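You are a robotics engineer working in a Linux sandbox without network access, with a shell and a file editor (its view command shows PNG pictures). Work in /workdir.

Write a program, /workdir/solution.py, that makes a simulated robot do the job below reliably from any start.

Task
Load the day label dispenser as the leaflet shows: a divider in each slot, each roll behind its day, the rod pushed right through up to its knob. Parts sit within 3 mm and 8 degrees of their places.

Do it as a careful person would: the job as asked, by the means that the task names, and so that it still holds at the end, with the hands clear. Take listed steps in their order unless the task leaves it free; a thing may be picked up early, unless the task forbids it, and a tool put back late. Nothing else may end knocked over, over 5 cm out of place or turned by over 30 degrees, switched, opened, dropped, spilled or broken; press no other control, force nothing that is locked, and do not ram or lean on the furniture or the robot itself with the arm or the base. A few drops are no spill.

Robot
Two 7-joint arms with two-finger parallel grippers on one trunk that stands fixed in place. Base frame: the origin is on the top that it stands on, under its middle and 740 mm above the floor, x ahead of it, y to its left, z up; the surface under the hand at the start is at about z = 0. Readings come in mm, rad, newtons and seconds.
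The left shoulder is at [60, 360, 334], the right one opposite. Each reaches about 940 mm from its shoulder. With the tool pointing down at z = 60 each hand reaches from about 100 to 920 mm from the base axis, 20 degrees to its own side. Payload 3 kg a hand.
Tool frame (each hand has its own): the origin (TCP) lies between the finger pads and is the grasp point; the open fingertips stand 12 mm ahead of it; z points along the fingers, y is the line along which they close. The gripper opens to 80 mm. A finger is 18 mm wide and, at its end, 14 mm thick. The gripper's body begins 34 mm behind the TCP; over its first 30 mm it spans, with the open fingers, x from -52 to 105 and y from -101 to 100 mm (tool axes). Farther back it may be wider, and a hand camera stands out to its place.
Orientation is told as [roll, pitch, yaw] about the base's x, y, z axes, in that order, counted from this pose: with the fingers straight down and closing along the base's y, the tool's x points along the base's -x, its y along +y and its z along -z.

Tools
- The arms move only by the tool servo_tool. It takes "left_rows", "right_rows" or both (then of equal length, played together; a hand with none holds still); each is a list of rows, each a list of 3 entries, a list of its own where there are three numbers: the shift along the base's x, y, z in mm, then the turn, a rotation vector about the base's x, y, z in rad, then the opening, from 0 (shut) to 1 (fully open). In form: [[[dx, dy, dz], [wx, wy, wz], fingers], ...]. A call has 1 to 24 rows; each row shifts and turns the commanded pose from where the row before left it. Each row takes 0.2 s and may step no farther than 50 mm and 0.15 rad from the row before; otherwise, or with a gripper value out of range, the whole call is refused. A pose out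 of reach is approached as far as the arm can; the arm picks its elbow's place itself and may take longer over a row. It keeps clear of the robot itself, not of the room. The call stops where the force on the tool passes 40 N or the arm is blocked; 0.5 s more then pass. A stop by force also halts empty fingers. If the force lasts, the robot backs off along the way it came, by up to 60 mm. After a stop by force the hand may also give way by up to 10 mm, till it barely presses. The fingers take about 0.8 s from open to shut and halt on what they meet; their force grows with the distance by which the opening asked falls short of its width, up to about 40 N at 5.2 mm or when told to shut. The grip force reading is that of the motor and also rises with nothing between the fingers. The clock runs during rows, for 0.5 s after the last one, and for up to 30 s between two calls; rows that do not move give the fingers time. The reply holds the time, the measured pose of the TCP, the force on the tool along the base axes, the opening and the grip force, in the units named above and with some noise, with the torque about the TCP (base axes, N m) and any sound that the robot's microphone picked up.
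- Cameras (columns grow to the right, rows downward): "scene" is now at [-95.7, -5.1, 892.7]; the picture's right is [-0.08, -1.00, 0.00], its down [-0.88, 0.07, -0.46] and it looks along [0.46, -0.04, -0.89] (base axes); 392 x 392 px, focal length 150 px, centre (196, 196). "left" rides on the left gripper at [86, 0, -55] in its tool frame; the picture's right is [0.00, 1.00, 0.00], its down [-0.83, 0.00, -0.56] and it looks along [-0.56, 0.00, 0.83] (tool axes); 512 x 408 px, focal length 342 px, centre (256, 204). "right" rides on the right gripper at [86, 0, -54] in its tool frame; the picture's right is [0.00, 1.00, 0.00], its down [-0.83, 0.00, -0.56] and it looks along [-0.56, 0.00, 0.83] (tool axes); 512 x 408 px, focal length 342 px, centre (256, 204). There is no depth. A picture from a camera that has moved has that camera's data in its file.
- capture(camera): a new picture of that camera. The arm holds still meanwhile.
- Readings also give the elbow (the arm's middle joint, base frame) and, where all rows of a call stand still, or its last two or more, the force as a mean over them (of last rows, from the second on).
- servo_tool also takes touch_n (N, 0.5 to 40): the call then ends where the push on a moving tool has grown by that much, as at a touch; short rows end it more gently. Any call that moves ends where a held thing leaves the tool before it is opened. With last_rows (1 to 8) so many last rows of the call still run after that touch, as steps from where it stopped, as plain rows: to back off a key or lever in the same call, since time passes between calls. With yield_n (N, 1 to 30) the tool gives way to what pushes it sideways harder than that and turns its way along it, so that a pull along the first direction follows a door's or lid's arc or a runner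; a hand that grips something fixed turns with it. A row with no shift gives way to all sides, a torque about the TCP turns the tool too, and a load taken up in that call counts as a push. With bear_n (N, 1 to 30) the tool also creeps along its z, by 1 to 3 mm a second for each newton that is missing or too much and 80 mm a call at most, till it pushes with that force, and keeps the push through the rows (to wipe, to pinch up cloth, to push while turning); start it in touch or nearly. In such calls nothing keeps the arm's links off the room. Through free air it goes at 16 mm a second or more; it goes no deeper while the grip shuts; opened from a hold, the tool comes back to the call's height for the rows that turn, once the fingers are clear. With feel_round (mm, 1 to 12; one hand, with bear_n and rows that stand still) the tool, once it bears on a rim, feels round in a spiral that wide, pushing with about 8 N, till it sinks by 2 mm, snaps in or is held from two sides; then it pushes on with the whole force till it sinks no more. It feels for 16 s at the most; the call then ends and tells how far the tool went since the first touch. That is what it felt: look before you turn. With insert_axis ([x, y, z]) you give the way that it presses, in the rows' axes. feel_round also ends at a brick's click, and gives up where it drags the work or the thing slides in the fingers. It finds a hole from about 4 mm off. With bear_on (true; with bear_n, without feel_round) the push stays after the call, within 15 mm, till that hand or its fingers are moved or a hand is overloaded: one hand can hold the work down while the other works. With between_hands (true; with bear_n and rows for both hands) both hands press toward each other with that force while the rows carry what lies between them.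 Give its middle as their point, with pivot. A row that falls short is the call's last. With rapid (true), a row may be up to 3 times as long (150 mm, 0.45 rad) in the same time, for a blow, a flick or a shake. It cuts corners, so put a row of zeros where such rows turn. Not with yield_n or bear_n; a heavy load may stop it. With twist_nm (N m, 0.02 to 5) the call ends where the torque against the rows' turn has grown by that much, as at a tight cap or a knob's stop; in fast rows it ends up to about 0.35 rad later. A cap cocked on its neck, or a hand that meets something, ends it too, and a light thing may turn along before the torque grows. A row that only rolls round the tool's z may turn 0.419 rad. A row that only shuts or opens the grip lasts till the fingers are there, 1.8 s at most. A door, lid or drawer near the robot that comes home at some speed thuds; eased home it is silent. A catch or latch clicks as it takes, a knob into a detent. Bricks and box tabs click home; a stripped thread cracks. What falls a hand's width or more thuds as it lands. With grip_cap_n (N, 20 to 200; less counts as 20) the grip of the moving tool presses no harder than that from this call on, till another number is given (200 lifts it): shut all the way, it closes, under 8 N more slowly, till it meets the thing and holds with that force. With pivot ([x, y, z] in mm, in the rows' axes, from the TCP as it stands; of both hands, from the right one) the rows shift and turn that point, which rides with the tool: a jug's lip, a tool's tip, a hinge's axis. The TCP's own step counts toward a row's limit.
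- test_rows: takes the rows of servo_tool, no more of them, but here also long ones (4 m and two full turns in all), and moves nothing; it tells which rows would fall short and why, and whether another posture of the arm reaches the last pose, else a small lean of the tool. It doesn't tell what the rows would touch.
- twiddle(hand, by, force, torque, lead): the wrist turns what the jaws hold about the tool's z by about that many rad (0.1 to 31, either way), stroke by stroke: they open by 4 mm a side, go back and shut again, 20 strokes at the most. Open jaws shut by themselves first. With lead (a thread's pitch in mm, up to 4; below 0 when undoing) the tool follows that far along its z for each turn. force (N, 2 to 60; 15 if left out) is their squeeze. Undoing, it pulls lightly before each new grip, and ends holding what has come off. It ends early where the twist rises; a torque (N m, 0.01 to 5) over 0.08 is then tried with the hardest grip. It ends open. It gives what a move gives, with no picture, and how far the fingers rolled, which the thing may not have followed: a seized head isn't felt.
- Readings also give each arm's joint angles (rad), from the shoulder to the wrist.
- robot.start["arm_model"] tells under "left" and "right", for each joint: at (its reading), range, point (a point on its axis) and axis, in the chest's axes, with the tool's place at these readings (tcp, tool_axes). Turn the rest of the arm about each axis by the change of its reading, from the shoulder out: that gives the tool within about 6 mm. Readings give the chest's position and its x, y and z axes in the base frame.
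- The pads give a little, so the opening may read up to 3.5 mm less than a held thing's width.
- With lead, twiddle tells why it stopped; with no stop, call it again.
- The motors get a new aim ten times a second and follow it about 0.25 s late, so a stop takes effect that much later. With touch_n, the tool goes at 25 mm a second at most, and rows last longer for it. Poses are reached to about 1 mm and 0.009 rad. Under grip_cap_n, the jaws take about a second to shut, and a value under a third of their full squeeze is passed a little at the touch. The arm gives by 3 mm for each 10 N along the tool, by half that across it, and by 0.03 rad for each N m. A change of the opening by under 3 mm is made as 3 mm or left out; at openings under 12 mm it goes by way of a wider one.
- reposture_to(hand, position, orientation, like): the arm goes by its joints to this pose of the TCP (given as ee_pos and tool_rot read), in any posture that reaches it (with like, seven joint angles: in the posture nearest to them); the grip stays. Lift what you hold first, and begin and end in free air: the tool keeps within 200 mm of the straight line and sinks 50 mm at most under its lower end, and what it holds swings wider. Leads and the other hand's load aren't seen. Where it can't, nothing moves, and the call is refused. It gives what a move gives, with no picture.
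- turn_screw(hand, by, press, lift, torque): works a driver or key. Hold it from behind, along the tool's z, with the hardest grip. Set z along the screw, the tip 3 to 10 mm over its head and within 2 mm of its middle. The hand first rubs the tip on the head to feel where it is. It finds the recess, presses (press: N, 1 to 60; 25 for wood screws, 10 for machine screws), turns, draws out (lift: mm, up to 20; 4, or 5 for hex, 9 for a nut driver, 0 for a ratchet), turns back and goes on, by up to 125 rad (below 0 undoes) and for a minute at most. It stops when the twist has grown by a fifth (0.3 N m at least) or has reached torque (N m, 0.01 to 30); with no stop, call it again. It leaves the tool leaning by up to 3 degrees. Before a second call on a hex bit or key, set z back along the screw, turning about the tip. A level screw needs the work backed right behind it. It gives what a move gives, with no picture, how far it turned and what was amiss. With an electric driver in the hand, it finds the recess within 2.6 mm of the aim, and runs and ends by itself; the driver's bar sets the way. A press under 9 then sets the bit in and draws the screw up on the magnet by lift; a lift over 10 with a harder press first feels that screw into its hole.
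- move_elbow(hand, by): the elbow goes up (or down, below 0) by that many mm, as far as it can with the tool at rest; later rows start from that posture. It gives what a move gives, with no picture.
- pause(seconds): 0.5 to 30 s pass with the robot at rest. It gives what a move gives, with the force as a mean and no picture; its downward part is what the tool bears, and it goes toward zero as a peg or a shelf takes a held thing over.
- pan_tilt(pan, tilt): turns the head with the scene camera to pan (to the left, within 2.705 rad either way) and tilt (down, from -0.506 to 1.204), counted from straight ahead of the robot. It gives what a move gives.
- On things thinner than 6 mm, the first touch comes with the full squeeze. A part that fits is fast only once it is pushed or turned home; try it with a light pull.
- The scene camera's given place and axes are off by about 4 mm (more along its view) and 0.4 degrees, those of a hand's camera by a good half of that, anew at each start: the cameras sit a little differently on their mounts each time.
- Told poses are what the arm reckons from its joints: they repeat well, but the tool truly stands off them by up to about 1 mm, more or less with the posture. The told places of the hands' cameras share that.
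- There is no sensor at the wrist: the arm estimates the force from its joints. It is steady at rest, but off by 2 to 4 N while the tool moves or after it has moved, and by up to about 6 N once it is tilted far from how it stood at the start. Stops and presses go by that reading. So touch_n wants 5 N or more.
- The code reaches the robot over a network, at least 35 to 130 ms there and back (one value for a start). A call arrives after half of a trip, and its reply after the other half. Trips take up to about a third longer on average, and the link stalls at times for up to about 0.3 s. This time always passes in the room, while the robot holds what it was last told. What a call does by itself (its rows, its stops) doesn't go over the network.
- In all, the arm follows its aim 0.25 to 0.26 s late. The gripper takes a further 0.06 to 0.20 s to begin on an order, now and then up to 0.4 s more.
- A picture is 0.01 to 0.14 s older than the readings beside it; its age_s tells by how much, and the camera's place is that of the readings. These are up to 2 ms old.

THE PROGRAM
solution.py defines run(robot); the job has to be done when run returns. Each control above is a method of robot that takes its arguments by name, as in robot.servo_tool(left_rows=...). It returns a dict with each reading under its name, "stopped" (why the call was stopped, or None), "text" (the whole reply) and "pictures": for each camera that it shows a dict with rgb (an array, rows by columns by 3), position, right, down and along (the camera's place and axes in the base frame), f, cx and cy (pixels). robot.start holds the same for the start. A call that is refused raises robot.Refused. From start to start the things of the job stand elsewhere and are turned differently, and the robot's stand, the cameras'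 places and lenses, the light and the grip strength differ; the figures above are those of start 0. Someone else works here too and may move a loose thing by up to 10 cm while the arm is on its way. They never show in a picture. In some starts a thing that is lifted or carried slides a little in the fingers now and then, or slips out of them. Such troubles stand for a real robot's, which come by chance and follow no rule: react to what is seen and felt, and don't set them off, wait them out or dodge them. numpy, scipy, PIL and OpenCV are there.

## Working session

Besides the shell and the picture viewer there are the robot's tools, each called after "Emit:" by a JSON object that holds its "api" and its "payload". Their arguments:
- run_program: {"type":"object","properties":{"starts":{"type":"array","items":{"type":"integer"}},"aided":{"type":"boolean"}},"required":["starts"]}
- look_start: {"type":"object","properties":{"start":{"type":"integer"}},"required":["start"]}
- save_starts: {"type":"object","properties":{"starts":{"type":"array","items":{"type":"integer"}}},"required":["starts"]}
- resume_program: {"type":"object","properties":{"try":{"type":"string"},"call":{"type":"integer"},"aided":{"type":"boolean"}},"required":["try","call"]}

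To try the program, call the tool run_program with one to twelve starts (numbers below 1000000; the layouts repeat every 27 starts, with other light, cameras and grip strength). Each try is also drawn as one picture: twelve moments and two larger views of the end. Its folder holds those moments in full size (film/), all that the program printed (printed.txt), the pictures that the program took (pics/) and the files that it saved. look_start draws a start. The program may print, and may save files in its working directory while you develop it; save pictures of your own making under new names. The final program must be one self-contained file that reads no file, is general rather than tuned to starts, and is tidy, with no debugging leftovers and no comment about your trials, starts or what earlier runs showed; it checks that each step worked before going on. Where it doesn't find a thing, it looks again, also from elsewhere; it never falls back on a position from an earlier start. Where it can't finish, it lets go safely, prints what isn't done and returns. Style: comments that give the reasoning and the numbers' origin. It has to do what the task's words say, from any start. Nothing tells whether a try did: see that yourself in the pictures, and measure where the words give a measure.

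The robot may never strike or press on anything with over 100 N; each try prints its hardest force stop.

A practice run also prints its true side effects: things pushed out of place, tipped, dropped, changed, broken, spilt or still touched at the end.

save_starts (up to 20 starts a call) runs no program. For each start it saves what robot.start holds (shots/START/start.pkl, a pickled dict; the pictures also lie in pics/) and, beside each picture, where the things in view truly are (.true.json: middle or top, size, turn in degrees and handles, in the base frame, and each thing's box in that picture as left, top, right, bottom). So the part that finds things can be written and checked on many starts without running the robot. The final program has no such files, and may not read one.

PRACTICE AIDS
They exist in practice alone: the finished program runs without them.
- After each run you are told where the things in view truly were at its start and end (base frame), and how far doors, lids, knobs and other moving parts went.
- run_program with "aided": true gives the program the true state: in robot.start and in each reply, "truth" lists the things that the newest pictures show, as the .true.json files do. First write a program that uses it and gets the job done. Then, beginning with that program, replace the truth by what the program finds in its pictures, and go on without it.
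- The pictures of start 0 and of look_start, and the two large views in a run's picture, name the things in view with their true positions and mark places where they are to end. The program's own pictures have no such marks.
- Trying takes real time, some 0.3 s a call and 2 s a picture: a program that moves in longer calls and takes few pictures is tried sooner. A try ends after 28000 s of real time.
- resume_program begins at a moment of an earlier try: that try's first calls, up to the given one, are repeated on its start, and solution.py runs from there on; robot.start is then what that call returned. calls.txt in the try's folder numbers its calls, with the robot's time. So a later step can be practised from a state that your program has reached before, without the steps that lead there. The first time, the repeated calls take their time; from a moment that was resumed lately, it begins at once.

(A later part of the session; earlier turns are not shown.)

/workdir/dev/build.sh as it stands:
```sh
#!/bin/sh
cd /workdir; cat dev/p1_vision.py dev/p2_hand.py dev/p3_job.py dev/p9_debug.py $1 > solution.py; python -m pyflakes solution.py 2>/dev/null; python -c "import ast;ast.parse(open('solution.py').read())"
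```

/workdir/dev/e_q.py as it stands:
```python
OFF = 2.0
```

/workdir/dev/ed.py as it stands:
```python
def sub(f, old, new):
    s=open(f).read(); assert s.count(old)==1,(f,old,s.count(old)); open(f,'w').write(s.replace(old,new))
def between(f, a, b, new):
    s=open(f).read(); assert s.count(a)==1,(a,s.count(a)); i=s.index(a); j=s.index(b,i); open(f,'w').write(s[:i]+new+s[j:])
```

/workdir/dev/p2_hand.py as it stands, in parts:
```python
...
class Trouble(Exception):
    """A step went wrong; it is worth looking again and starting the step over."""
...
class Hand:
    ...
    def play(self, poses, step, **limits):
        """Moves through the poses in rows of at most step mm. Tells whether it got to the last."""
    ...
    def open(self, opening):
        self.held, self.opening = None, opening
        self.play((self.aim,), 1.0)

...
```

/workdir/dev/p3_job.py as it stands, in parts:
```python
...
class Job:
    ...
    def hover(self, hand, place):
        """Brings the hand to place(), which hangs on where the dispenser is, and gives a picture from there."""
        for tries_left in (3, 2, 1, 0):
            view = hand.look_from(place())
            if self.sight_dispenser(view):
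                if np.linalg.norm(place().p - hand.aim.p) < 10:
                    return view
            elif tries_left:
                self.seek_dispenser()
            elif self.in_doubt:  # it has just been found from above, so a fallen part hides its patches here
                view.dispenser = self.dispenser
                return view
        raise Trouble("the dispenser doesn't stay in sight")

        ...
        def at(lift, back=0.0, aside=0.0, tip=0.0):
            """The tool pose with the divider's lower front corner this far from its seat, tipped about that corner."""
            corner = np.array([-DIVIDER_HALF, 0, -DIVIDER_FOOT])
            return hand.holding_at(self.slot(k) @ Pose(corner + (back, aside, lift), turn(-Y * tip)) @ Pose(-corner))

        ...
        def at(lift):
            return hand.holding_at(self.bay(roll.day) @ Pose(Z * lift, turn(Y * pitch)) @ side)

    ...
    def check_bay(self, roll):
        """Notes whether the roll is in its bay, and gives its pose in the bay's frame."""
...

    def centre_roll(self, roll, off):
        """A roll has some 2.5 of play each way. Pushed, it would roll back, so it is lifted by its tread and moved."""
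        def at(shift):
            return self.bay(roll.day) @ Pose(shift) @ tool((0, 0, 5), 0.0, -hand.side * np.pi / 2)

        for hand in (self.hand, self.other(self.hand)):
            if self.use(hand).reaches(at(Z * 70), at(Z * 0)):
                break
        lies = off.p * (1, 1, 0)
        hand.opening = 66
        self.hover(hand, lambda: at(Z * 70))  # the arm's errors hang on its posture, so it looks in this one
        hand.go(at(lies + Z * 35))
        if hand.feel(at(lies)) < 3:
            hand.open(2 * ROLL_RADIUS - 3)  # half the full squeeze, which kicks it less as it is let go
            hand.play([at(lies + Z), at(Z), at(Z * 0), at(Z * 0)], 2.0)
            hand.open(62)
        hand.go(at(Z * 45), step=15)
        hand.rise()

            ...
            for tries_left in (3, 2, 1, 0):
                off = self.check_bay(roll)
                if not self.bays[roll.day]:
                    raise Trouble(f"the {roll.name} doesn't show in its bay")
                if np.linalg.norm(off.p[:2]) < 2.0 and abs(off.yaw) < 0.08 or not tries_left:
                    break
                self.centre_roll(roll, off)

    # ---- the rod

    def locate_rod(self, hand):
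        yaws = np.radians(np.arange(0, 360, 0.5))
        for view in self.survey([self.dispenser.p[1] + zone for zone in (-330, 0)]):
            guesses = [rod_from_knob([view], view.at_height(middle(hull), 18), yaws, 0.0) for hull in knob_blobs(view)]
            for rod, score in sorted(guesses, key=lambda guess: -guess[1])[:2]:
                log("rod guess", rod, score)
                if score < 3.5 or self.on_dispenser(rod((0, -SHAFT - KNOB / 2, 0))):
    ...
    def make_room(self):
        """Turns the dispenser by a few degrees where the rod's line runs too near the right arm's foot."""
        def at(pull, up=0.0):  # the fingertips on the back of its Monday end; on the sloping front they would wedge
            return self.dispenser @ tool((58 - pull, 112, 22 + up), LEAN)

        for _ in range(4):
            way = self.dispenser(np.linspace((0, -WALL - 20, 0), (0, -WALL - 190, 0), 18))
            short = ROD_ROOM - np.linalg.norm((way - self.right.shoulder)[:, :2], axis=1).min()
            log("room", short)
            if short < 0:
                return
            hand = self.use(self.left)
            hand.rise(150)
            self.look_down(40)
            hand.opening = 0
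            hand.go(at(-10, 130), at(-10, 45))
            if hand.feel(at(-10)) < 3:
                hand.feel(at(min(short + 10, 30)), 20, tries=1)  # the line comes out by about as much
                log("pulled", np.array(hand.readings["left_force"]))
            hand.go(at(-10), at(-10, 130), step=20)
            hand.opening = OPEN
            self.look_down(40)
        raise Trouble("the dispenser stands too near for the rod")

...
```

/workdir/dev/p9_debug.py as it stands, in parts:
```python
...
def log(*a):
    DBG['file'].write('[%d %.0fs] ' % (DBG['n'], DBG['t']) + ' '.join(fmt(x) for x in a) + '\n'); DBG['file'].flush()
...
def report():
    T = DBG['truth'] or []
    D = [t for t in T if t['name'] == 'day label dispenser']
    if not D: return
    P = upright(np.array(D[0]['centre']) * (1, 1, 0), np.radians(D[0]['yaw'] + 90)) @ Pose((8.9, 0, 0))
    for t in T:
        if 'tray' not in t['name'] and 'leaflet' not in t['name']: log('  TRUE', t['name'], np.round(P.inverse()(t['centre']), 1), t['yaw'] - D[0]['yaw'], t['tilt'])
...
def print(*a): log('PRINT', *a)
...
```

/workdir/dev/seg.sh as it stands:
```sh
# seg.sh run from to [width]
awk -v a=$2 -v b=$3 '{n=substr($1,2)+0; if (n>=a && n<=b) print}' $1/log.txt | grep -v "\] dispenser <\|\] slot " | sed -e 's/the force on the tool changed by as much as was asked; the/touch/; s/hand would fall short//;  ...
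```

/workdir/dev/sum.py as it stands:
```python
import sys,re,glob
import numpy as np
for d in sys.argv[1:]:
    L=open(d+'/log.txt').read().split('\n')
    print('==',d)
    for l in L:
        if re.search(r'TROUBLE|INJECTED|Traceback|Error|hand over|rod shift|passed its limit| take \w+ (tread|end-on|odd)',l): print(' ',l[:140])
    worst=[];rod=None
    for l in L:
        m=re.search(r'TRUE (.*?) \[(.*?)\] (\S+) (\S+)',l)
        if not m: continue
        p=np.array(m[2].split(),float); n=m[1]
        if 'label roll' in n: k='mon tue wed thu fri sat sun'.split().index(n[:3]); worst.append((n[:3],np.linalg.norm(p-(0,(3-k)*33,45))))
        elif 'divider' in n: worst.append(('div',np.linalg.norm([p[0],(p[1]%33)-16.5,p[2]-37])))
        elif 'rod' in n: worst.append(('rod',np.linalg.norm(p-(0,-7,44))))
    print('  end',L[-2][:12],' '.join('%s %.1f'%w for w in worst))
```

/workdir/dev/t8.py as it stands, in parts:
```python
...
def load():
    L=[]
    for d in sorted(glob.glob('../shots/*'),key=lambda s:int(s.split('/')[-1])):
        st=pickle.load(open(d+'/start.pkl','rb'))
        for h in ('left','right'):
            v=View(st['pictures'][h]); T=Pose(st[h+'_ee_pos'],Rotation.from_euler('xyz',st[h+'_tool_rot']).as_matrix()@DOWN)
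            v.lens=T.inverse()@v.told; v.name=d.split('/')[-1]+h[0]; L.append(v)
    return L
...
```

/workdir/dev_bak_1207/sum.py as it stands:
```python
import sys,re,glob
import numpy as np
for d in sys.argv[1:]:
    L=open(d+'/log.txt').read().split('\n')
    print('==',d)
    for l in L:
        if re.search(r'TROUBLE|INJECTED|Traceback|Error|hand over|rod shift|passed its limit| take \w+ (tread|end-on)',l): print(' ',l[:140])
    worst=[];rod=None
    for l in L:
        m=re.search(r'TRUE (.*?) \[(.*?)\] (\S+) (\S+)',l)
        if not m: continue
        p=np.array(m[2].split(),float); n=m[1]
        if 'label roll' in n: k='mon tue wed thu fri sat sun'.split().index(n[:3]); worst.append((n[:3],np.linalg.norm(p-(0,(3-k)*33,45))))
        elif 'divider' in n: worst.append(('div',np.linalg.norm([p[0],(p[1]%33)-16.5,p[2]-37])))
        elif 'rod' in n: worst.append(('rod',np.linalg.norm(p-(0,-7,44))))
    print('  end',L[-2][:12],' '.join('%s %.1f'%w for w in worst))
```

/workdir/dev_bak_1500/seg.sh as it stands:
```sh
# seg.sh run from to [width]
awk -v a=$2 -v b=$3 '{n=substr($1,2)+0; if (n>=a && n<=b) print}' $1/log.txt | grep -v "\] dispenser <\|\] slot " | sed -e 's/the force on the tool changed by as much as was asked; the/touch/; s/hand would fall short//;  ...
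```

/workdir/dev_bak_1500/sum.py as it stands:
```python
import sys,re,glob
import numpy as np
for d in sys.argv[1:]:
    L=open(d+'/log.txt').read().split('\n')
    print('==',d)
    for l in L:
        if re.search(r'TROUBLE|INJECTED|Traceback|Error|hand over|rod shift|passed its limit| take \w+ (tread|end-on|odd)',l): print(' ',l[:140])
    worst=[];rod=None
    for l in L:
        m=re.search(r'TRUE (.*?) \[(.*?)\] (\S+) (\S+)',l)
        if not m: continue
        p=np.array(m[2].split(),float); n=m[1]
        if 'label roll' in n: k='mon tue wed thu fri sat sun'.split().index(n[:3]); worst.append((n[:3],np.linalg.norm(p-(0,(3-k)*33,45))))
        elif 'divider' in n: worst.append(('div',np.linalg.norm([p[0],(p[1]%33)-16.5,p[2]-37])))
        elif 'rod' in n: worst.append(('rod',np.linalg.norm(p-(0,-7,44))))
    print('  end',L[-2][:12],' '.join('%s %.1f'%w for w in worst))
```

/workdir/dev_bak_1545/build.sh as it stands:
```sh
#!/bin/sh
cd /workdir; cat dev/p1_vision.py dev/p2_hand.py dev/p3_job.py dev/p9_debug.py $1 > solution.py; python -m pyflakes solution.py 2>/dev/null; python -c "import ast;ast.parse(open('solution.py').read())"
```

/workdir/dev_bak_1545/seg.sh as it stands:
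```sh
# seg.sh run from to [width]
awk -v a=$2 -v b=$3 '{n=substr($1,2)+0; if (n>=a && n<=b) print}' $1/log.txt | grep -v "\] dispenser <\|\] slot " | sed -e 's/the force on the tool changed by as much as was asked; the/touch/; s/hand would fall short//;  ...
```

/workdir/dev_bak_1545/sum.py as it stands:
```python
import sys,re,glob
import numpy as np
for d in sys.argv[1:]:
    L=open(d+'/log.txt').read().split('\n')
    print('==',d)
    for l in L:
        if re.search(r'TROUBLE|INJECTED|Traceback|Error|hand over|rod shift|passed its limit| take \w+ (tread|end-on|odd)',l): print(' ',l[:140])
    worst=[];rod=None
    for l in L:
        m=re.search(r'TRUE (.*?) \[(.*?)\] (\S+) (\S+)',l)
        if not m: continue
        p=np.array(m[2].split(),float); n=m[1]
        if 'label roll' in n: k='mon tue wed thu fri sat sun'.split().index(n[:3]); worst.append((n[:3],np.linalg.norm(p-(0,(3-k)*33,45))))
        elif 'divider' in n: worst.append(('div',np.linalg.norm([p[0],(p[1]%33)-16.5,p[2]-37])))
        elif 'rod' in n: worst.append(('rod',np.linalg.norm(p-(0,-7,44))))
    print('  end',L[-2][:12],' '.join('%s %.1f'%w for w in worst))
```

Emit:
{"api": "resume_program", "payload": {"try": "045_start33", "call": 340, "aided": true}}

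```text
start 33: the program ran to its end; ended at 552 s after 150 calls; force stops 0; side effects: none; picture: runs/050_start33/film.png
truly, at the start (base frame, mm): day label dispenser middle [291.0, -86.0, 33.0], turned -105.0 degrees; monday label roll middle [357.0, 198.0, 31.0], turned -90.0 degrees; tuesday label roll middle [232.0, 186.0, 31.0], turned -90.0 degrees; wednesday label roll middle [232.0, 302.0, 31.0], turned -90.0 degrees; thursday label roll middle [357.0, 136.0, 31.0], turned -90.0 degrees; friday label roll middle [232.0, 244.0, 31.0], turned -90.0 degrees; saturday label roll middle [357.0, 260.0, 31.0], turned -90.0 degrees; sunday label roll middle [232.0, 128.0, 31.0], turned -90.0 degrees; roll divider middle [232.0, -295.0, 36.0], turned -90.0 degrees; roll divider middle [232.0, -345.0, 36.0], turned -90.0 degrees; roll divider middle [232.0, -395.0, 36.0], turned -90.0 degrees; roll divider middle [347.0, -395.0, 36.0], turned -90.0 degrees; dispenser rod middle [327.0, -470.0, 18.0], turned -180.0 degrees; day label leaflet middle [598.0, -75.0, 133.0], turned -90.0 degrees; black divider tray middle [327.0, -395.0, 10.0], turned -90.0 degrees; white roll tray middle [327.0, 215.0, 6.0], turned -90.0 degrees
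truly, at the end (base frame, mm): day label dispenser middle [282.0, -84.0, 33.0], turned -101.0 degrees; monday label roll middle [308.0, 11.0, 45.0], turned -102.0 degrees; tuesday label roll middle [302.0, -22.0, 45.0], turned -101.0 degrees; wednesday label roll middle [294.0, -53.0, 45.0], turned -101.0 degrees; thursday label roll middle [290.0, -87.0, 45.0], turned -102.0 degrees; friday label roll middle [284.0, -119.0, 45.0], turned -102.0 degrees; saturday label roll middle [277.0, -151.0, 45.0], turned -101.0 degrees; sunday label roll middle [271.0, -183.0, 45.0], turned -101.0 degrees; roll divider middle [287.0, -102.0, 37.0], turned -101.0 degrees; roll divider middle [281.0, -135.0, 37.0], turned -101.0 degrees; roll divider middle [293.0, -70.0, 37.0], turned -101.0 degrees; roll divider middle [275.0, -167.0, 37.0], turned -101.0 degrees; dispenser rod middle [288.0, -93.0, 44.0], turned -101.0 degrees; black divider tray middle [327.0, -396.0, 10.0], turned -90.0 degrees; white roll tray middle [327.0, 215.0, 6.0], turned -90.0 degrees
```

```bash
cd /workdir; d=$(ls -d runs/050*); sh dev/seg.sh $d 0 999 220 | grep -v "PRINT\| off \|test right\| bay \|TRUE" | cut -c1-220; python dev/sum.py $d
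```

```text
[13 374s] room 10.94
[19 386s] pulled [ 7.5 -0.1 1.7]
[22 390s] room -2.92
[27 396s] rod guess <[ 466.88 -471.24 18. ] [ -0. -0. -90.]> 7.85
[32 398s] rod <[ 468.68 -470.91 20.26] [ 0.17 -0.17 -89.74]> 8.27 0.67
[38 398s] rod plan <[ 0. -172. 0.] [-127.28 127.28 -0. ]> 0.53
[40 404s] felt 0.70
[41 405s] closed 9.20
[50 419s] held rod <[-2.58 -0.01 1.52] [-0. -0. 0.]> <[-3.03 -0.86 0.43] [-0.15 -0. 0.22]> 0.83
[57 425s] held rod <[ 0.35 -0. -1.37] [-0.29 -0. 0.17]> <[ 0.28 -0.76 -0.9 ] [0.03 0. 0.07]> 0.82
[60 427s] rod in 0.73 0.01
[63 437s] rod fed 1.98
[70 446s] knob [102.1098 101.5292] -1.16 -238.49 40.91
[78 458s] ! ['stopped in row 24 (right hand): touch'] [-1.8, -1.6, -1.6] [260.3, -239.7, 45.1]
[79 459s] ! ['stopped in row 1 (right hand): touch '] [-2.4, 0.6, -1.7] [260.2, -239.7, 45.1]
[79 459s] rod pushed 0.53 2.22
[85 466s] knob [0.2167 0.4455] -0.78 -136.83 45.45
== runs/050_start33
  end [150 552s]   mon 1.7 tue 1.7 wed 3.0 thu 1.5 fri 1.0 sat 1.2 sun 0.9 div 0.2 div 0.6 div 0.8 div 0.6 div 1.1 div 0.3 rod 1.5
```

```bash
cd /workdir; grep " bay \|TRUE" runs/050_start33/log.txt | cut -c1-120; sed -i 's/hand.feel(at(min(short + 10, 30)), 20, tries=1)  # the line comes out by about as much/hand.feel(at(min(short + 18, 35)), 20, tries=1)  # the line comes out by two thirds of that/; /log("pulled"/d' dev/p3_job.py; sed -i 's/Pose((8.9, 0, 0))/Pose((8.5, 0, 0))/' dev/p9_debug.py
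```

```text
[88 472s] bay 0 <[-0.9   0.99  0.  ] [ 0.    0.   -1.09]> 0.91 -2.25 True
[100 488s] bay 0 <[-0.71 -0.01  0.  ] [ 0.    0.   -0.83]> 0.88 -1.62 True
[102 490s] bay 1 <[-0.39 -1.07  0.  ] [ 0.    0.   -0.13]> 0.60 -0.38 True
[104 491s] bay 2 <[ 1.47 -1.54  0.  ] [ 0.    0.   -0.55]> 0.78 1.75 True
[116 508s] bay 2 <[-1.18 -0.49  0.  ] [ 0.  0. -0.]> 0.91 -2.38 True
[128 525s] bay 2 <[-1.64  0.5   0.  ] [ 0.   0.  -0.1]> 0.80 -2.50 True
[140 542s] bay 2 <[-1.96  0.56  0.  ] [ 0.    0.   -0.02]> 0.67 -2.38 True
[142 543s] bay 3 <[-0.48 -0.34  0.  ] [ 0.    0.   -1.13]> 0.74 -0.12 True
[144 544s] bay 4 <[-0.17 -0.33  0.  ] [ 0.   0.  -0.6]> 0.80 0.12 True
[146 545s] bay 5 <[-0.65 -0.49  0.  ] [ 0.    0.   -0.04]> 0.76 0.00 True
[148 546s] bay 6 <[-0.08  0.08  0.  ] [ 0.    0.   -0.36]> 0.79 0.12 True
[150 552s]   TRUE day label dispenser [-8.9 -0.  33. ] 0.00 0
[150 552s]   TRUE monday label roll [-1.5 98.2 45. ] -1.00 50
[150 552s]   TRUE tuesday label roll [-1.1 64.7 45. ] 0.00 36
[150 552s]   TRUE wednesday label roll [-3.  32.7 45. ] 0.00 53
[150 552s]   TRUE thursday label roll [-0.5 -1.4 45. ] -1.00 36
[150 552s]   TRUE friday label roll [ -0.3 -34.   45. ] -1.00 35
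[150 552s]   TRUE saturday label roll [ -1.  -66.7  45. ] 0.00 35
[150 552s]   TRUE sunday label roll [ -0.8 -99.3  45. ] 0.00 36
[150 552s]   TRUE roll divider [-0.2 49.6 37. ] 0.00 0
[150 552s]   TRUE roll divider [ -0.6 -16.7  37. ] 0.00 0
[150 552s]   TRUE roll divider [ -0.2 -50.3  37. ] 0.00 0
[150 552s]   TRUE roll divider [ 0.6 82.3 37. ] 0.00 0
[150 552s]   TRUE roll divider [-0.8 15.8 37. ] 0.00 0
[150 552s]   TRUE roll divider [  0.1 -82.8  37. ] 0.00 0
[150 552s]   TRUE dispenser rod [-1.3 -7.7 44. ] 0.00 23
```

```bash
cd /workdir; python - <<'E'
import glob,re
for d in sorted(glob.glob('runs/04[5-9]_start*')+glob.glob('runs/05*_start*')+glob.glob('runs/023_start*')):
    L=open(d+'/log.txt').read()
    if 'knob' not in L: continue
    L=L[L.rindex('] knob'):]
    seq={}
    for m in re.finditer(r'\] bay (\d) <\[(.*?)\].*> \S+ (\S+) ',L):
        p=m[2].split(); seq.setdefault(m[1],[]).append('%.1f/%.1f'%(float(m[3]) if m[3]!='None' else float(p[0]),float(p[1])))
    print(d[5:],' | '.join(k+': '+' > '.join(v) for k,v in seq.items() if len(v)>1))
E
```

```text
023_start11 0: 2.5/0.7 > 2.2/-0.2 > -0.5/-0.6 | 1: 2.6/0.3 > 2.1/0.3 | 2: 2.5/-0.1 > 2.1/-0.2 | 3: -2.2/1.9 > 2.4/0.3 > -1.0/0.4 | 4: 2.4/0.3 > 2.4/-0.3 > 1.5/-0.3 | 5: -2.4/0.6 > -2.2/0.1 > 2.2/0.1 | 6: 2.6/0.9 > 1.9/0.6
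023_start13 0: 2.0/1.4 > 1.0/-0.1 | 1: 2.2/-0.1 > -1.8/-0.1 | 2: 1.4/2.1 > -0.2/-0.0 | 3: 1.1/2.0 > -0.9/-0.1 | 4: 2.2/2.1 > -0.9/0.2 | 5: 2.5/1.1 > -1.6/-0.0
023_start19 0: 2.6/0.4 > 2.5/0.4 > 2.1/-0.0 | 2: 2.5/-0.7 > -2.2/-1.2 > 2.5/-0.4 | 3: 2.5/0.2 > 1.9/0.2 | 4: 2.6/0.4 > 1.8/0.5 | 5: 2.5/0.8 > 1.9/-0.6 | 6: 2.5/1.6 > 2.5/-0.2 > -0.2/-0.1
023_start8 0: 2.4/-0.9 > -2.4/0.4 > 1.9/0.6 | 1: 2.5/-0.6 > -0.4/1.6 > 1.4/0.0 | 2: -2.4/-0.2 > -1.6/0.9 | 3: 2.4/-0.8 > 1.4/0.2 | 4: 2.4/1.0 > 1.6/-0.1 | 5: 2.4/0.1 > 2.1/-0.0 | 6: 2.4/-0.6 > -1.4/-0.1
045_start27 5: 1.9/1.1 > 2.4/0.0 > 2.5/0.6 > 2.6/0.1
045_start28 
045_start29 
045_start30 4: -2.0/0.8 > -0.2/0.0
045_start31 5: -2.0/-0.4 > -2.0/-0.7 > -0.6/-0.6
045_start32 
045_start34 3: 2.2/-0.0 > 1.4/0.2 | 5: 2.5/0.9 > -0.9/0.4
045_start35 0: -2.1/-0.5 > 0.5/-0.5
047_start33 0: 2.0/1.4 > -0.1/-0.4 | 4: -2.0/-0.1 > 0.0/-0.6
049_start33 6: 2.5/-0.8 > 0.4/0.3
050_start33 0: -2.2/1.0 > -1.6/-0.0 | 2: 1.8/-1.5 > -2.4/-0.5 > -2.5/0.5 > -2.4/0.6
```

```bash
cd /workdir/dev; python - <<'E'
from ed import *
f='p3_job.py'
sub(f, "    def centre_roll(self, roll, off):\n", "    def centre_roll(self, roll, off, beyond):\n")
sub(f, "        lies = off.p * (1, 1, 0)\n", "        lies, goal = off.p * (1, 1, 0), -beyond * off.p[0] * X\n")
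sub(f, "hand.play([at(lies + Z), at(Z), at(Z * 0), at(Z * 0)], 2.0)", "hand.play([at(lies + Z), at(goal + Z), at(goal), at(goal)], 2.0)")
between(f, "            for tries_left in (3, 2, 1, 0):\n                off = self.check_bay(roll)", "    # ---- the rod", '''            # One that keeps going back to the same side is set down beyond the middle, by this share of its offset.
            for beyond in (0.0, 0.4, 0.8, None):
                off = self.check_bay(roll)
                if not self.bays[roll.day]:
                    raise Trouble(f"the {roll.name} doesn't show in its bay")
                if np.linalg.norm(off.p[:2]) < 2.0 and abs(off.yaw) < 0.08 or beyond is None:
                    break
                self.centre_roll(roll, off, beyond)

''')
E
cd ..; sh dev/build.sh dev/e_q.py
```

```text
(no output)
```

Emit:
{"api": "run_program", "payload": {"starts": [36,37,38,39,40,41,42,43,44], "aided": true}}

```text
start 36: the program ran to its end; ended at 488 s after 403 calls; force stops 0; side effects: none; picture: runs/051_start36/film.png
truly, at the start (base frame, mm): day label dispenser middle [377.0, -99.0, 33.0], turned -97.0 degrees; monday label roll middle [357.0, 198.0, 31.0], turned -90.0 degrees; tuesday label roll middle [232.0, 186.0, 31.0], turned -90.0 degrees; wednesday label roll middle [232.0, 302.0, 31.0], turned -90.0 degrees; thursday label roll middle [357.0, 136.0, 31.0], turned -90.0 degrees; friday label roll middle [232.0, 244.0, 31.0], turned -90.0 degrees; saturday label roll middle [357.0, 260.0, 31.0], turned -90.0 degrees; sunday label roll middle [232.0, 128.0, 31.0], turned -90.0 degrees; roll divider middle [232.0, -345.0, 36.0], turned -90.0 degrees; dispenser rod middle [265.0, -517.0, 17.0], turned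 43.0 degrees; day label leaflet middle [597.0, -90.0, 133.0], turned -90.0 degrees; black divider tray middle [327.0, -395.0, 10.0], turned -90.0 degrees; white roll tray middle [327.0, 215.0, 6.0], turned -90.0 degrees
truly, at the end (base frame, mm): day label dispenser middle [376.0, -99.0, 33.0], turned -98.0 degrees; monday label roll middle [397.0, -2.0, 45.0], turned -97.0 degrees; tuesday label roll middle [393.0, -35.0, 45.0], turned -97.0 degrees; wednesday label roll middle [389.0, -67.0, 45.0], turned -97.0 degrees; thursday label roll middle [386.0, -101.0, 45.0], turned -97.0 degrees; friday label roll middle [381.0, -134.0, 45.0], turned -97.0 degrees; saturday label roll middle [376.0, -165.0, 45.0], turned -97.0 degrees; sunday label roll middle [373.0, -198.0, 45.0], turned -97.0 degrees; roll divider middle [387.0, -84.0, 37.0], turned -98.0 degrees; roll divider middle [374.0, -182.0, 37.0], turned -98.0 degrees; roll divider middle [382.0, -117.0, 37.0], turned -98.0 degrees; roll divider middle [378.0, -149.0, 37.0], turned -97.0 degrees; dispenser rod middle [385.0, -107.0, 44.0], turned -98.0 degrees; black divider tray middle [327.0, -396.0, 10.0], turned -90.0 degrees; white roll tray middle [327.0, 215.0, 6.0], turned -90.0 degrees

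start 37: the program ran to its end; ended at 498 s after 417 calls; force stops 0; side effects: none; picture: runs/051_start37/film.png
truly, at the start (base frame, mm): day label dispenser middle [323.0, -91.0, 33.0], turned -85.0 degrees; monday label roll middle [357.0, 198.0, 31.0], turned -90.0 degrees; tuesday label roll middle [232.0, 186.0, 31.0], turned -90.0 degrees; wednesday label roll middle [232.0, 302.0, 31.0], turned -90.0 degrees; thursday label roll middle [357.0, 136.0, 31.0], turned -90.0 degrees; friday label roll middle [232.0, 244.0, 31.0], turned -90.0 degrees; saturday label roll middle [357.0, 260.0, 31.0], turned -90.0 degrees; sunday label roll middle [232.0, 128.0, 31.0], turned -90.0 degrees; dispenser rod middle [327.0, -470.0, 18.0], turned -180.0 degrees; day label leaflet middle [597.0, -90.0, 133.0], turned -90.0 degrees; white roll tray middle [327.0, 215.0, 6.0], turned -90.0 degrees; black divider tray middle [327.0, -395.0, 10.0], turned -90.0 degrees
truly, at the end (base frame, mm): day label dispenser middle [323.0, -91.0, 33.0], turned -85.0 degrees; monday label roll middle [322.0, 8.0, 45.0], turned -84.0 degrees; tuesday label roll middle [325.0, -24.0, 45.0], turned -84.0 degrees; wednesday label roll middle [329.0, -57.0, 45.0], turned -85.0 degrees; thursday label roll middle [331.0, -90.0, 45.0], turned -85.0 degrees; friday label roll middle [334.0, -123.0, 45.0], turned -85.0 degrees; saturday label roll middle [336.0, -156.0, 45.0], turned -84.0 degrees; sunday label roll middle [339.0, -189.0, 45.0], turned -84.0 degrees; roll divider middle [333.0, -107.0, 37.0], turned -85.0 degrees; roll divider middle [336.0, -139.0, 37.0], turned -84.0 degrees; roll divider middle [329.0, -74.0, 37.0], turned -85.0 degrees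; roll divider middle [338.0, -172.0, 37.0], turned -84.0 degrees; dispenser rod middle [331.0, -97.0, 44.0], turned -85.0 degrees; black divider tray middle [327.0, -393.0, 10.0], turned -90.0 degrees; white roll tray middle [327.0, 215.0, 6.0], turned -90.0 degrees

start 38: the program ran to its end; ended at 498 s after 425 calls; force stops 0; side effects: none; picture: runs/051_start38/film.png
truly, at the start (base frame, mm): day label dispenser middle [369.0, 18.0, 33.0], turned -97.0 degrees; monday label roll middle [357.0, 298.0, 31.0], turned -90.0 degrees; tuesday label roll middle [232.0, 286.0, 31.0], turned -90.0 degrees; wednesday label roll middle [232.0, 402.0, 31.0], turned -90.0 degrees; thursday label roll middle [357.0, 236.0, 31.0], turned -90.0 degrees; friday label roll middle [232.0, 344.0, 31.0], turned -90.0 degrees; saturday label roll middle [357.0, 360.0, 31.0], turned -90.0 degrees; sunday label roll middle [232.0, 228.0, 31.0], turned -90.0 degrees; roll divider middle [232.0, -245.0, 36.0], turned -90.0 degrees; roll divider middle [232.0, -295.0, 36.0], turned -90.0 degrees; roll divider middle [347.0, -295.0, 36.0], turned -90.0 degrees; dispenser rod middle [327.0, -370.0, 18.0], turned -180.0 degrees; day label leaflet middle [597.0, 10.0, 133.0], turned -90.0 degrees; black divider tray middle [327.0, -295.0, 10.0], turned -90.0 degrees; white roll tray middle [327.0, 315.0, 6.0], turned -90.0 degrees
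truly, at the end (base frame, mm): day label dispenser middle [369.0, 18.0, 33.0], turned -97.0 degrees; monday label roll middle [388.0, 115.0, 45.0], turned -97.0 degrees; tuesday label roll middle [384.0, 82.0, 45.0], turned -97.0 degrees; wednesday label roll middle [381.0, 49.0, 45.0], turned -97.0 degrees; thursday label roll middle [378.0, 16.0, 45.0], turned -97.0 degrees; friday label roll middle [373.0, -15.0, 45.0], turned -97.0 degrees; saturday label roll middle [369.0, -48.0, 45.0], turned -97.0 degrees; sunday label roll middle [365.0, -81.0, 45.0], turned -97.0 degrees; roll divider middle [375.0, 1.0, 37.0], turned -97.0 degrees; roll divider middle [371.0, -32.0, 37.0], turned -97.0 degrees; roll divider middle [379.0, 33.0, 37.0], turned -97.0 degrees; roll divider middle [368.0, -65.0, 37.0], turned -97.0 degrees; dispenser rod middle [377.0, 10.0, 44.0], turned -97.0 degrees; white roll tray middle [327.0, 315.0, 6.0], turned -90.0 degrees; black divider tray middle [327.0, -293.0, 10.0], turned -90.0 degrees

start 39: the program ran to its end; ended at 494 s after 413 calls; force stops 0; side effects: none; picture: runs/051_start39/film.png
truly, at the start (base frame, mm): day label dispenser middle [360.0, -76.0, 33.0], turned -88.0 degrees; monday label roll middle [357.0, 198.0, 31.0], turned -90.0 degrees; tuesday label roll middle [232.0, 186.0, 31.0], turned -90.0 degrees; wednesday label roll middle [232.0, 302.0, 31.0], turned -90.0 degrees; thursday label roll middle [357.0, 136.0, 31.0], turned -90.0 degrees; friday label roll middle [232.0, 244.0, 31.0], turned -90.0 degrees; saturday label roll middle [357.0, 260.0, 31.0], turned -90.0 degrees; sunday label roll middle [232.0, 128.0, 31.0], turned -90.0 degrees; roll divider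 middle [232.0, -295.0, 36.0], turned -90.0 degrees; roll divider middle [232.0, -345.0, 36.0], turned -90.0 degrees; roll divider middle [347.0, -345.0, 36.0], turned -90.0 degrees; roll divider middle [347.0, -395.0, 36.0], turned -90.0 degrees; dispenser rod middle [327.0, -470.0, 18.0], turned -180.0 degrees; day label leaflet middle [597.0, -90.0, 133.0], turned -90.0 degrees; black divider tray middle [327.0, -395.0, 10.0], turned -90.0 degrees; white roll tray middle [327.0, 215.0, 6.0], turned -90.0 degrees
truly, at the end (base frame, mm): day label dispenser middle [360.0, -76.0, 33.0], turned -88.0 degrees; monday label roll middle [365.0, 24.0, 45.0], turned -88.0 degrees; tuesday label roll middle [366.0, -9.0, 45.0], turned -88.0 degrees; wednesday label roll middle [368.0, -43.0, 45.0], turned -88.0 degrees; thursday label roll middle [369.0, -75.0, 45.0], turned -88.0 degrees; friday label roll middle [369.0, -108.0, 45.0], turned -88.0 degrees; saturday label roll middle [370.0, -141.0, 45.0], turned -88.0 degrees; sunday label roll middle [370.0, -174.0, 45.0], turned -89.0 degrees; roll divider middle [368.0, -60.0, 37.0], turned -88.0 degrees; roll divider middle [371.0, -158.0, 37.0], turned -88.0 degrees; roll divider middle [369.0, -93.0, 37.0], turned -88.0 degrees; roll divider middle [369.0, -125.0, 37.0], turned -88.0 degrees; dispenser rod middle [369.0, -83.0, 44.0], turned -88.0 degrees; black divider tray middle [327.0, -396.0, 10.0], turned -90.0 degrees; white roll tray middle [327.0, 215.0, 6.0], turned -90.0 degrees

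start 40: the program ran to its end; ended at 493 s after 434 calls; force stops 0; side effects: none; picture: runs/051_start40/film.png
truly, at the start (base frame, mm): day label dispenser middle [330.0, -93.0, 33.0], turned -109.0 degrees; monday label roll middle [336.0, 202.0, 31.0], turned -91.0 degrees; tuesday label roll middle [211.0, 193.0, 31.0], turned -91.0 degrees; wednesday label roll middle [213.0, 309.0, 31.0], turned -91.0 degrees; thursday label roll middle [335.0, 140.0, 31.0], turned -91.0 degrees; friday label roll middle [212.0, 251.0, 31.0], turned -91.0 degrees; saturday label roll middle [338.0, 264.0, 31.0], turned -91.0 degrees; sunday label roll middle [210.0, 135.0, 31.0], turned -91.0 degrees; roll divider middle [232.0, -295.0, 36.0], turned -90.0 degrees; roll divider middle [232.0, -345.0, 36.0], turned -90.0 degrees; roll divider middle [232.0, -395.0, 36.0], turned -90.0 degrees; roll divider middle [347.0, -295.0, 36.0], turned -90.0 degrees; roll divider middle [347.0, -345.0, 36.0], turned -90.0 degrees; roll divider middle [347.0, -395.0, 36.0], turned -90.0 degrees; dispenser rod middle [327.0, -470.0, 18.0], turned 180.0 degrees; day label leaflet middle [597.0, -90.0, 133.0], turned -90.0 degrees
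truly, at the end (base frame, mm): day label dispenser middle [330.0, -93.0, 33.0], turned -109.0 degrees; monday label roll middle [371.0, -3.0, 45.0], turned -110.0 degrees; tuesday label roll middle [360.0, -33.0, 45.0], turned -109.0 degrees; wednesday label roll middle [350.0, -65.0, 45.0], turned -110.0 degrees; thursday label roll middle [338.0, -97.0, 45.0], turned -109.0 degrees; friday label roll middle [328.0, -128.0, 45.0], turned -109.0 degrees; saturday label roll middle [316.0, -159.0, 45.0], turned -109.0 degrees; sunday label roll middle [304.0, -190.0, 45.0], turned -110.0 degrees; roll divider middle [344.0, -81.0, 37.0], turned -109.0 degrees; roll divider middle [322.0, -143.0, 37.0], turned -109.0 degrees; roll divider middle [332.0, -112.0, 37.0], turned -109.0 degrees; roll divider middle [311.0, -174.0, 37.0], turned -109.0 degrees; dispenser rod middle [335.0, -102.0, 44.0], turned -109.0 degrees; black divider tray middle [327.0, -391.0, 10.0], turned -90.0 degrees; white roll tray middle [307.0, 220.0, 6.0], turned -91.0 degrees

start 41: the program ran to its end; ended at 541 s after 465 calls; force stops 0; side effects: none; picture: runs/051_start41/film.png
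truly, at the start (base frame, mm): day label dispenser middle [330.0, -98.0, 33.0], turned -82.0 degrees; monday label roll middle [357.0, 198.0, 31.0], turned -90.0 degrees; tuesday label roll middle [232.0, 186.0, 31.0], turned -90.0 degrees; wednesday label roll middle [232.0, 302.0, 31.0], turned -90.0 degrees; thursday label roll middle [357.0, 136.0, 31.0], turned -90.0 degrees; friday label roll middle [232.0, 244.0, 31.0], turned -90.0 degrees; saturday label roll middle [357.0, 260.0, 31.0], turned -90.0 degrees; sunday label roll middle [232.0, 128.0, 31.0], turned -90.0 degrees; roll divider middle [232.0, -295.0, 36.0], turned -90.0 degrees; roll divider middle [232.0, -345.0, 36.0], turned -90.0 degrees; roll divider middle [347.0, -295.0, 36.0], turned -90.0 degrees; roll divider middle [347.0, -345.0, 36.0], turned -90.0 degrees; roll divider middle [347.0, -395.0, 36.0], turned -90.0 degrees; dispenser rod middle [243.0, -517.0, 17.0], turned 15.0 degrees; day label leaflet middle [597.0, -90.0, 133.0], turned -90.0 degrees; black divider tray middle [327.0, -395.0, 10.0], turned -90.0 degrees
truly, at the end (base frame, mm): day label dispenser middle [330.0, -98.0, 33.0], turned -82.0 degrees; monday label roll middle [323.0, 0.0, 45.0], turned -82.0 degrees; tuesday label roll middle [328.0, -31.0, 45.0], turned -82.0 degrees; wednesday label roll middle [334.0, -64.0, 45.0], turned -82.0 degrees; thursday label roll middle [337.0, -96.0, 45.0], turned -82.0 degrees; friday label roll middle [343.0, -129.0, 45.0], turned -82.0 degrees; saturday label roll middle [348.0, -161.0, 45.0], turned -82.0 degrees; sunday label roll middle [353.0, -194.0, 45.0], turned -82.0 degrees; roll divider middle [340.0, -113.0, 37.0], turned -82.0 degrees; roll divider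 middle [349.0, -178.0, 37.0], turned -82.0 degrees; roll divider middle [335.0, -80.0, 37.0], turned -82.0 degrees; roll divider middle [345.0, -145.0, 37.0], turned -82.0 degrees; dispenser rod middle [338.0, -104.0, 44.0], turned -82.0 degrees; black divider tray middle [329.0, -401.0, 10.0], turned -90.0 degrees; white roll tray middle [327.0, 215.0, 6.0], turned -90.0 degrees

start 42: the program ran to its end; ended at 462 s after 399 calls; force stops 0; side effects: none; picture: runs/051_start42/film.png
truly, at the start (base frame, mm): day label dispenser middle [349.0, -6.0, 33.0], turned -92.0 degrees; monday label roll middle [340.0, 301.0, 31.0], turned -92.0 degrees; tuesday label roll middle [215.0, 293.0, 31.0], turned -92.0 degrees; wednesday label roll middle [218.0, 409.0, 31.0], turned -92.0 degrees; thursday label roll middle [339.0, 239.0, 31.0], turned -92.0 degrees; friday label roll middle [217.0, 351.0, 31.0], turned -92.0 degrees; saturday label roll middle [342.0, 363.0, 31.0], turned -92.0 degrees; sunday label roll middle [214.0, 235.0, 31.0], turned -92.0 degrees; roll divider middle [232.0, -295.0, 36.0], turned -90.0 degrees; dispenser rod middle [327.0, -370.0, 18.0], turned 180.0 degrees; day label leaflet middle [597.0, 10.0, 133.0], turned -90.0 degrees; white roll tray middle [311.0, 319.0, 6.0], turned -92.0 degrees
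truly, at the end (base frame, mm): day label dispenser middle [349.0, -6.0, 33.0], turned -92.0 degrees; monday label roll middle [360.0, 92.0, 45.0], turned -92.0 degrees; tuesday label roll middle [359.0, 59.0, 45.0], turned -92.0 degrees; wednesday label roll middle [357.0, 26.0, 45.0], turned -92.0 degrees; thursday label roll middle [358.0, -6.0, 45.0], turned -92.0 degrees; friday label roll middle [355.0, -39.0, 45.0], turned -92.0 degrees; saturday label roll middle [354.0, -73.0, 45.0], turned -92.0 degrees; sunday label roll middle [354.0, -106.0, 45.0], turned -92.0 degrees; roll divider middle [356.0, -24.0, 37.0], turned -92.0 degrees; roll divider middle [355.0, -56.0, 37.0], turned -92.0 degrees; roll divider middle [358.0, 9.0, 37.0], turned -92.0 degrees; roll divider middle [354.0, -89.0, 37.0], turned -93.0 degrees; dispenser rod middle [357.0, -14.0, 44.0], turned -92.0 degrees; white roll tray middle [311.0, 319.0, 6.0], turned -92.0 degrees; black divider tray middle [327.0, -296.0, 10.0], turned -90.0 degrees

start 43: the program ran to its end; ended at 505 s after 439 calls; force stops 0; side effects: none; picture: runs/051_start43/film.png
truly, at the start (base frame, mm): day label dispenser middle [373.0, -83.0, 33.0], turned -87.0 degrees; monday label roll middle [357.0, 198.0, 31.0], turned -90.0 degrees; tuesday label roll middle [232.0, 186.0, 31.0], turned -90.0 degrees; wednesday label roll middle [232.0, 302.0, 31.0], turned -90.0 degrees; thursday label roll middle [357.0, 136.0, 31.0], turned -90.0 degrees; friday label roll middle [232.0, 244.0, 31.0], turned -90.0 degrees; saturday label roll middle [357.0, 260.0, 31.0], turned -90.0 degrees; sunday label roll middle [232.0, 128.0, 31.0], turned -90.0 degrees; roll divider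 middle [232.0, -295.0, 36.0], turned -90.0 degrees; roll divider middle [232.0, -345.0, 36.0], turned -90.0 degrees; roll divider middle [232.0, -395.0, 36.0], turned -90.0 degrees; roll divider middle [347.0, -295.0, 36.0], turned -90.0 degrees; roll divider middle [347.0, -345.0, 36.0], turned -90.0 degrees; roll divider middle [347.0, -395.0, 36.0], turned -90.0 degrees; dispenser rod middle [327.0, -470.0, 18.0], turned 180.0 degrees; day label leaflet middle [597.0, -90.0, 133.0], turned -90.0 degrees
truly, at the end (base frame, mm): day label dispenser middle [373.0, -83.0, 33.0], turned -87.0 degrees; monday label roll middle [377.0, 16.0, 45.0], turned -87.0 degrees; tuesday label roll middle [378.0, -16.0, 45.0], turned -87.0 degrees; wednesday label roll middle [380.0, -49.0, 45.0], turned -87.0 degrees; thursday label roll middle [381.0, -81.0, 45.0], turned -87.0 degrees; friday label roll middle [383.0, -116.0, 45.0], turned -87.0 degrees; saturday label roll middle [386.0, -148.0, 45.0], turned -87.0 degrees; sunday label roll middle [387.0, -180.0, 45.0], turned -87.0 degrees; roll divider middle [383.0, -99.0, 37.0], turned -87.0 degrees; roll divider middle [385.0, -165.0, 37.0], turned -87.0 degrees; roll divider middle [380.0, -66.0, 37.0], turned -87.0 degrees; roll divider middle [384.0, -132.0, 37.0], turned -87.0 degrees; dispenser rod middle [381.0, -90.0, 44.0], turned -87.0 degrees; black divider tray middle [327.0, -394.0, 10.0], turned -90.0 degrees; white roll tray middle [327.0, 215.0, 6.0], turned -90.0 degrees

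start 44: the program ran to its end; ended at 491 s after 409 calls; force stops 0; side effects: none; picture: runs/051_start44/film.png
truly, at the start (base frame, mm): day label dispenser middle [344.0, -88.0, 33.0], turned -105.0 degrees; monday label roll middle [357.0, 198.0, 31.0], turned -90.0 degrees; tuesday label roll middle [232.0, 186.0, 31.0], turned -90.0 degrees; wednesday label roll middle [232.0, 302.0, 31.0], turned -90.0 degrees; thursday label roll middle [357.0, 136.0, 31.0], turned -90.0 degrees; friday label roll middle [232.0, 244.0, 31.0], turned -90.0 degrees; saturday label roll middle [355.0, 277.0, 31.0], turned 52.0 degrees; sunday label roll middle [232.0, 128.0, 31.0], turned -90.0 degrees; roll divider middle [232.0, -345.0, 36.0], turned -90.0 degrees; roll divider middle [232.0, -395.0, 36.0], turned -90.0 degrees; roll divider middle [347.0, -395.0, 36.0], turned -90.0 degrees; dispenser rod middle [327.0, -470.0, 18.0], turned 180.0 degrees; day label leaflet middle [597.0, -90.0, 133.0], turned -90.0 degrees; black divider tray middle [327.0, -395.0, 10.0], turned -90.0 degrees
truly, at the end (base frame, mm): day label dispenser middle [344.0, -88.0, 33.0], turned -105.0 degrees; monday label roll middle [378.0, 5.0, 45.0], turned -105.0 degrees; tuesday label roll middle [370.0, -27.0, 45.0], turned -105.0 degrees; wednesday label roll middle [362.0, -59.0, 45.0], turned -105.0 degrees; thursday label roll middle [353.0, -91.0, 45.0], turned -105.0 degrees; friday label roll middle [344.0, -122.0, 45.0], turned -105.0 degrees; saturday label roll middle [337.0, -153.0, 45.0], turned 75.0 degrees; sunday label roll middle [328.0, -185.0, 45.0], turned -105.0 degrees; roll divider middle [357.0, -74.0, 37.0], turned -105.0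 degrees; roll divider middle [339.0, -137.0, 37.0], turned -105.0 degrees; roll divider middle [348.0, -106.0, 37.0], turned -105.0 degrees; roll divider middle [330.0, -169.0, 37.0], turned -105.0 degrees; dispenser rod middle [350.0, -96.0, 44.0], turned -105.0 degrees; black divider tray middle [327.0, -395.0, 10.0], turned -90.0 degrees; white roll tray middle [327.0, 215.0, 6.0], turned -90.0 degrees
```

```bash
cd /workdir; python dev/sum.py runs/051_start*/ | cut -c1-170
```

```text
== runs/051_start36/
  end [403 488s]   mon 1.2 tue 0.7 wed 0.5 thu 1.8 fri 1.6 sat 0.9 sun 2.4 div 1.1 div 0.3 div 1.1 div 0.5 div 0.5 rod 1.5
== runs/051_start37/
  end [417 498s]   mon 0.9 tue 0.9 wed 0.5 thu 0.5 fri 0.4 sat 1.2 sun 1.1 div 0.3 div 0.6 div 1.2 div 1.0 div 0.8 rod 1.1
== runs/051_start38/
  end [425 498s]   mon 1.6 tue 1.5 wed 0.9 thu 1.1 fri 0.9 sat 0.7 sun 0.5 div 0.6 div 0.4 div 0.5 div 0.6 div 0.6 rod 0.4
== runs/051_start39/
  end [413 494s]   mon 0.8 tue 0.7 wed 0.7 thu 0.9 fri 0.9 sat 1.1 sun 2.0 div 1.6 div 0.8 div 0.4 div 1.4 div 0.8 div 1.2 rod 0.4
== runs/051_start40/
  end [434 493s]   mon 1.2 tue 0.6 wed 1.3 thu 1.3 fri 1.2 sat 1.0 sun 1.9 div 1.1 div 1.0 div 0.4 div 1.3 div 0.9 div 0.3 rod 0.8
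== runs/051_start41/
  [349 408s] TROUBLE the fingers missed the part
  [371 436s] TROUBLE the fingers missed the part
  end [465 540s]   mon 2.1 tue 1.3 wed 0.2 thu 1.6 fri 0.5 sat 1.3 sun 1.1 div 0.9 div 0.8 div 1.0 div 0.6 div 1.2 div 0.9 rod 1.4
== runs/051_start42/
  end [399 462s]   mon 1.1 tue 1.1 wed 1.7 thu 0.6 fri 1.4 sat 1.4 sun 0.8 div 1.2 div 1.5 div 0.9 div 1.2 div 0.7 rod 0.7
== runs/051_start43/
  [240 276s] TROUBLE the roll doesn't go into its bay
  [338 377s] TROUBLE the part slipped out of the fingers
  end [439 505s]   mon 0.8 tue 0.6 wed 0.7 thu 1.6 fri 0.5 sat 1.2 sun 1.5 div 0.9 div 0.6 div 0.8 div 0.3 div 0.6 div 0.1 rod 1.0
== runs/051_start44/
  end [409 491s]   mon 0.5 tue 0.9 wed 1.4 thu 1.2 fri 0.4 sat 2.1 sun 1.7 div 0.6 div 1.1 div 0.4 div 0.1 div 1.3 rod 1.0
```

```bash
cd /workdir; cat dev/show.py | head -20; grep -n "inspect Saturday\|inspect Thursday\| bay 5" runs/051_start44/log.txt | cut -c1-120; for a in "41 338 392" "43 232 250"; do set -- $a; echo "== $a"; sh dev/seg.sh runs/051_start$1 $2 $3 150 | grep -v "PRINT\| off " | cut -c1-150; done; ls runs/051_start44/film | head -20
```

```text
import sys,pickle,numpy as np
from dbg import sheet
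ims=[]
for f in sys.argv[2:]:
    d=pickle.load(open(f,'rb')); ims.append(d['pic']['rgb'][::-1,::-1])
sheet(ims,int(sys.argv[1]))
102:[249 293s] inspect Thursday roll <[357.39 136.11  32.06] [0.  0.  0.1]> 0.92
120:[297 346s] inspect Saturday roll <[355.63 277.52  32.77] [  0.     0.   141.56]> 0.78
129:[312 366s] bay 5 <[0.5  0.52 0.  ] [ 0.    0.   -0.11]> 0.75 1.62 True
176:[405 484s] bay 5 <[0.39 0.43 0.  ] [ 0.    0.   -0.19]> 0.77 1.50 True
== 41 338 392
[341 395s] rod <[ 105.22 -554.06 16.58] [ 0.1 0.13 105.12]> 6.86 0.73
[343 395s] rod plan <[ 0. -172. 0.] [-127.28 127.28 -0. ]> 0.00
[346 404s] ! ['stopped in row 7 (right hand): touch '] [0.6, -0.3, -0.7] [271.0, -510.3, 24.3]
[347 405s] ! ['stopped in row 2 (right hand): touch '] [2.4, -0.1, 1.2] [271.0, -510.8, 24.3]
[347 405s] felt 8.32
[349 408s] TROUBLE the fingers missed the part
[355 417s] room -139.02
[358 420s] rod guess <[ 105.46 -552.74 18. ] [ 0. 0. 105.]> 5.56
[363 424s] rod <[ 106.04 -554.39 18.88] [ 0.72 0.92 105.33]> 6.85 0.76
[365 424s] rod plan <[ 0. -195. 0.] [-127.28 127.28 -0. ]> 0.00
[368 433s] ! ['stopped in row 6 (right hand): touch '] [1.7, 0.9, 1.3] [294.9, -504.6, 24.3]
[369 434s] ! ['stopped in row 2 (right hand): touch '] [3.6, -0.7, -0.4] [294.9, -504.1, 24.2]
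[369 434s] felt 8.89
[371 436s] TROUBLE the fingers missed the part
[376 444s] room -139.22
[379 448s] rod guess <[ 105.68 -552.59 18. ] [ 0. 0. 105.]> 5.81
[384 451s] rod <[ 105.66 -554.79 18.01] [ 0.29 0.38 105.4 ]> 6.89 0.79
[385 451s] test right : row 15, 16 (row 15: joint 4, 7 at its end (1 is at the shoulder); short by 29.0 mm and 0.0 rad; another posture of the ar
[387 451s] rod plan <[ 0. -218. 0.] [127.28 127.28 0. ]> 0.00
[389 457s] felt 1.44
[390 459s] closed 9.20
== 43 232 250
[232 268s] closed 25.90
[237 273s] held <[ 3.08 -1.4 -0.54] [0. 0. 0.]> 0.31
[239 275s] ! ['stopped in row 3 (left hand): touch c'] [-0.8, -1.3, 2.6] [379.3, -53.4, 125.3]
[240 276s] ! ['stopped in row 3 (left hand): touch c'] [-0.6, -0.5, 3.0] [380.0, -53.4, 125.3]
[240 276s] roll in 2 0.00 40.41
[240 276s] TROUBLE the roll doesn't go into its bay
[245 280s] held <[ 2.27 -1.4 -1.07] [0. 0. 0.]> 0.36
[247 283s] roll in 2 0.00 1.78
00_0s.png
01_26s.png
02_48s.png
03_73s.png
04_99s.png
05_125s.png
06_166s.png
07_209s.png
08_259s.png
09_320s.png
10_398s.png
11_491s.png
```

```bash
cd /workdir; ls runs/051_start44/v29*.pkl runs/051_start44/v40*.pkl; python - <<'E'
import pickle,cv2,numpy as np,glob
def L(f): return pickle.load(open(f,'rb'))['pic']['rgb']
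a=L('runs/051_start44/v297.pkl'); b=L('runs/051_start44/v405.pkl')
a=cv2.resize(a[60:260,156:356],None,fx=3,fy=3,interpolation=cv2.INTER_CUBIC); b=cv2.resize(b[80:280,120:340],None,fx=3,fy=3,interpolation=cv2.INTER_CUBIC)
top=np.concatenate([a,b],1)
c=cv2.imread('start0/pics/000_right.png')[:,:,::-1]; d=cv2.imread('start0/pics/000_left.png')[:,:,::-1]
print(c.shape)
cv2.imwrite('/tmp/a.png',top[:,:,::-1])
E
ls /workdir/*.png /workdir/runs/00[1-3]*/*.png 2>/dev/null | head -20
```

```text
runs/051_start44/v292.pkl
runs/051_start44/v295.pkl
runs/051_start44/v297.pkl
runs/051_start44/v401.pkl
runs/051_start44/v403.pkl
runs/051_start44/v405.pkl
runs/051_start44/v407.pkl
(408, 512, 3)
```

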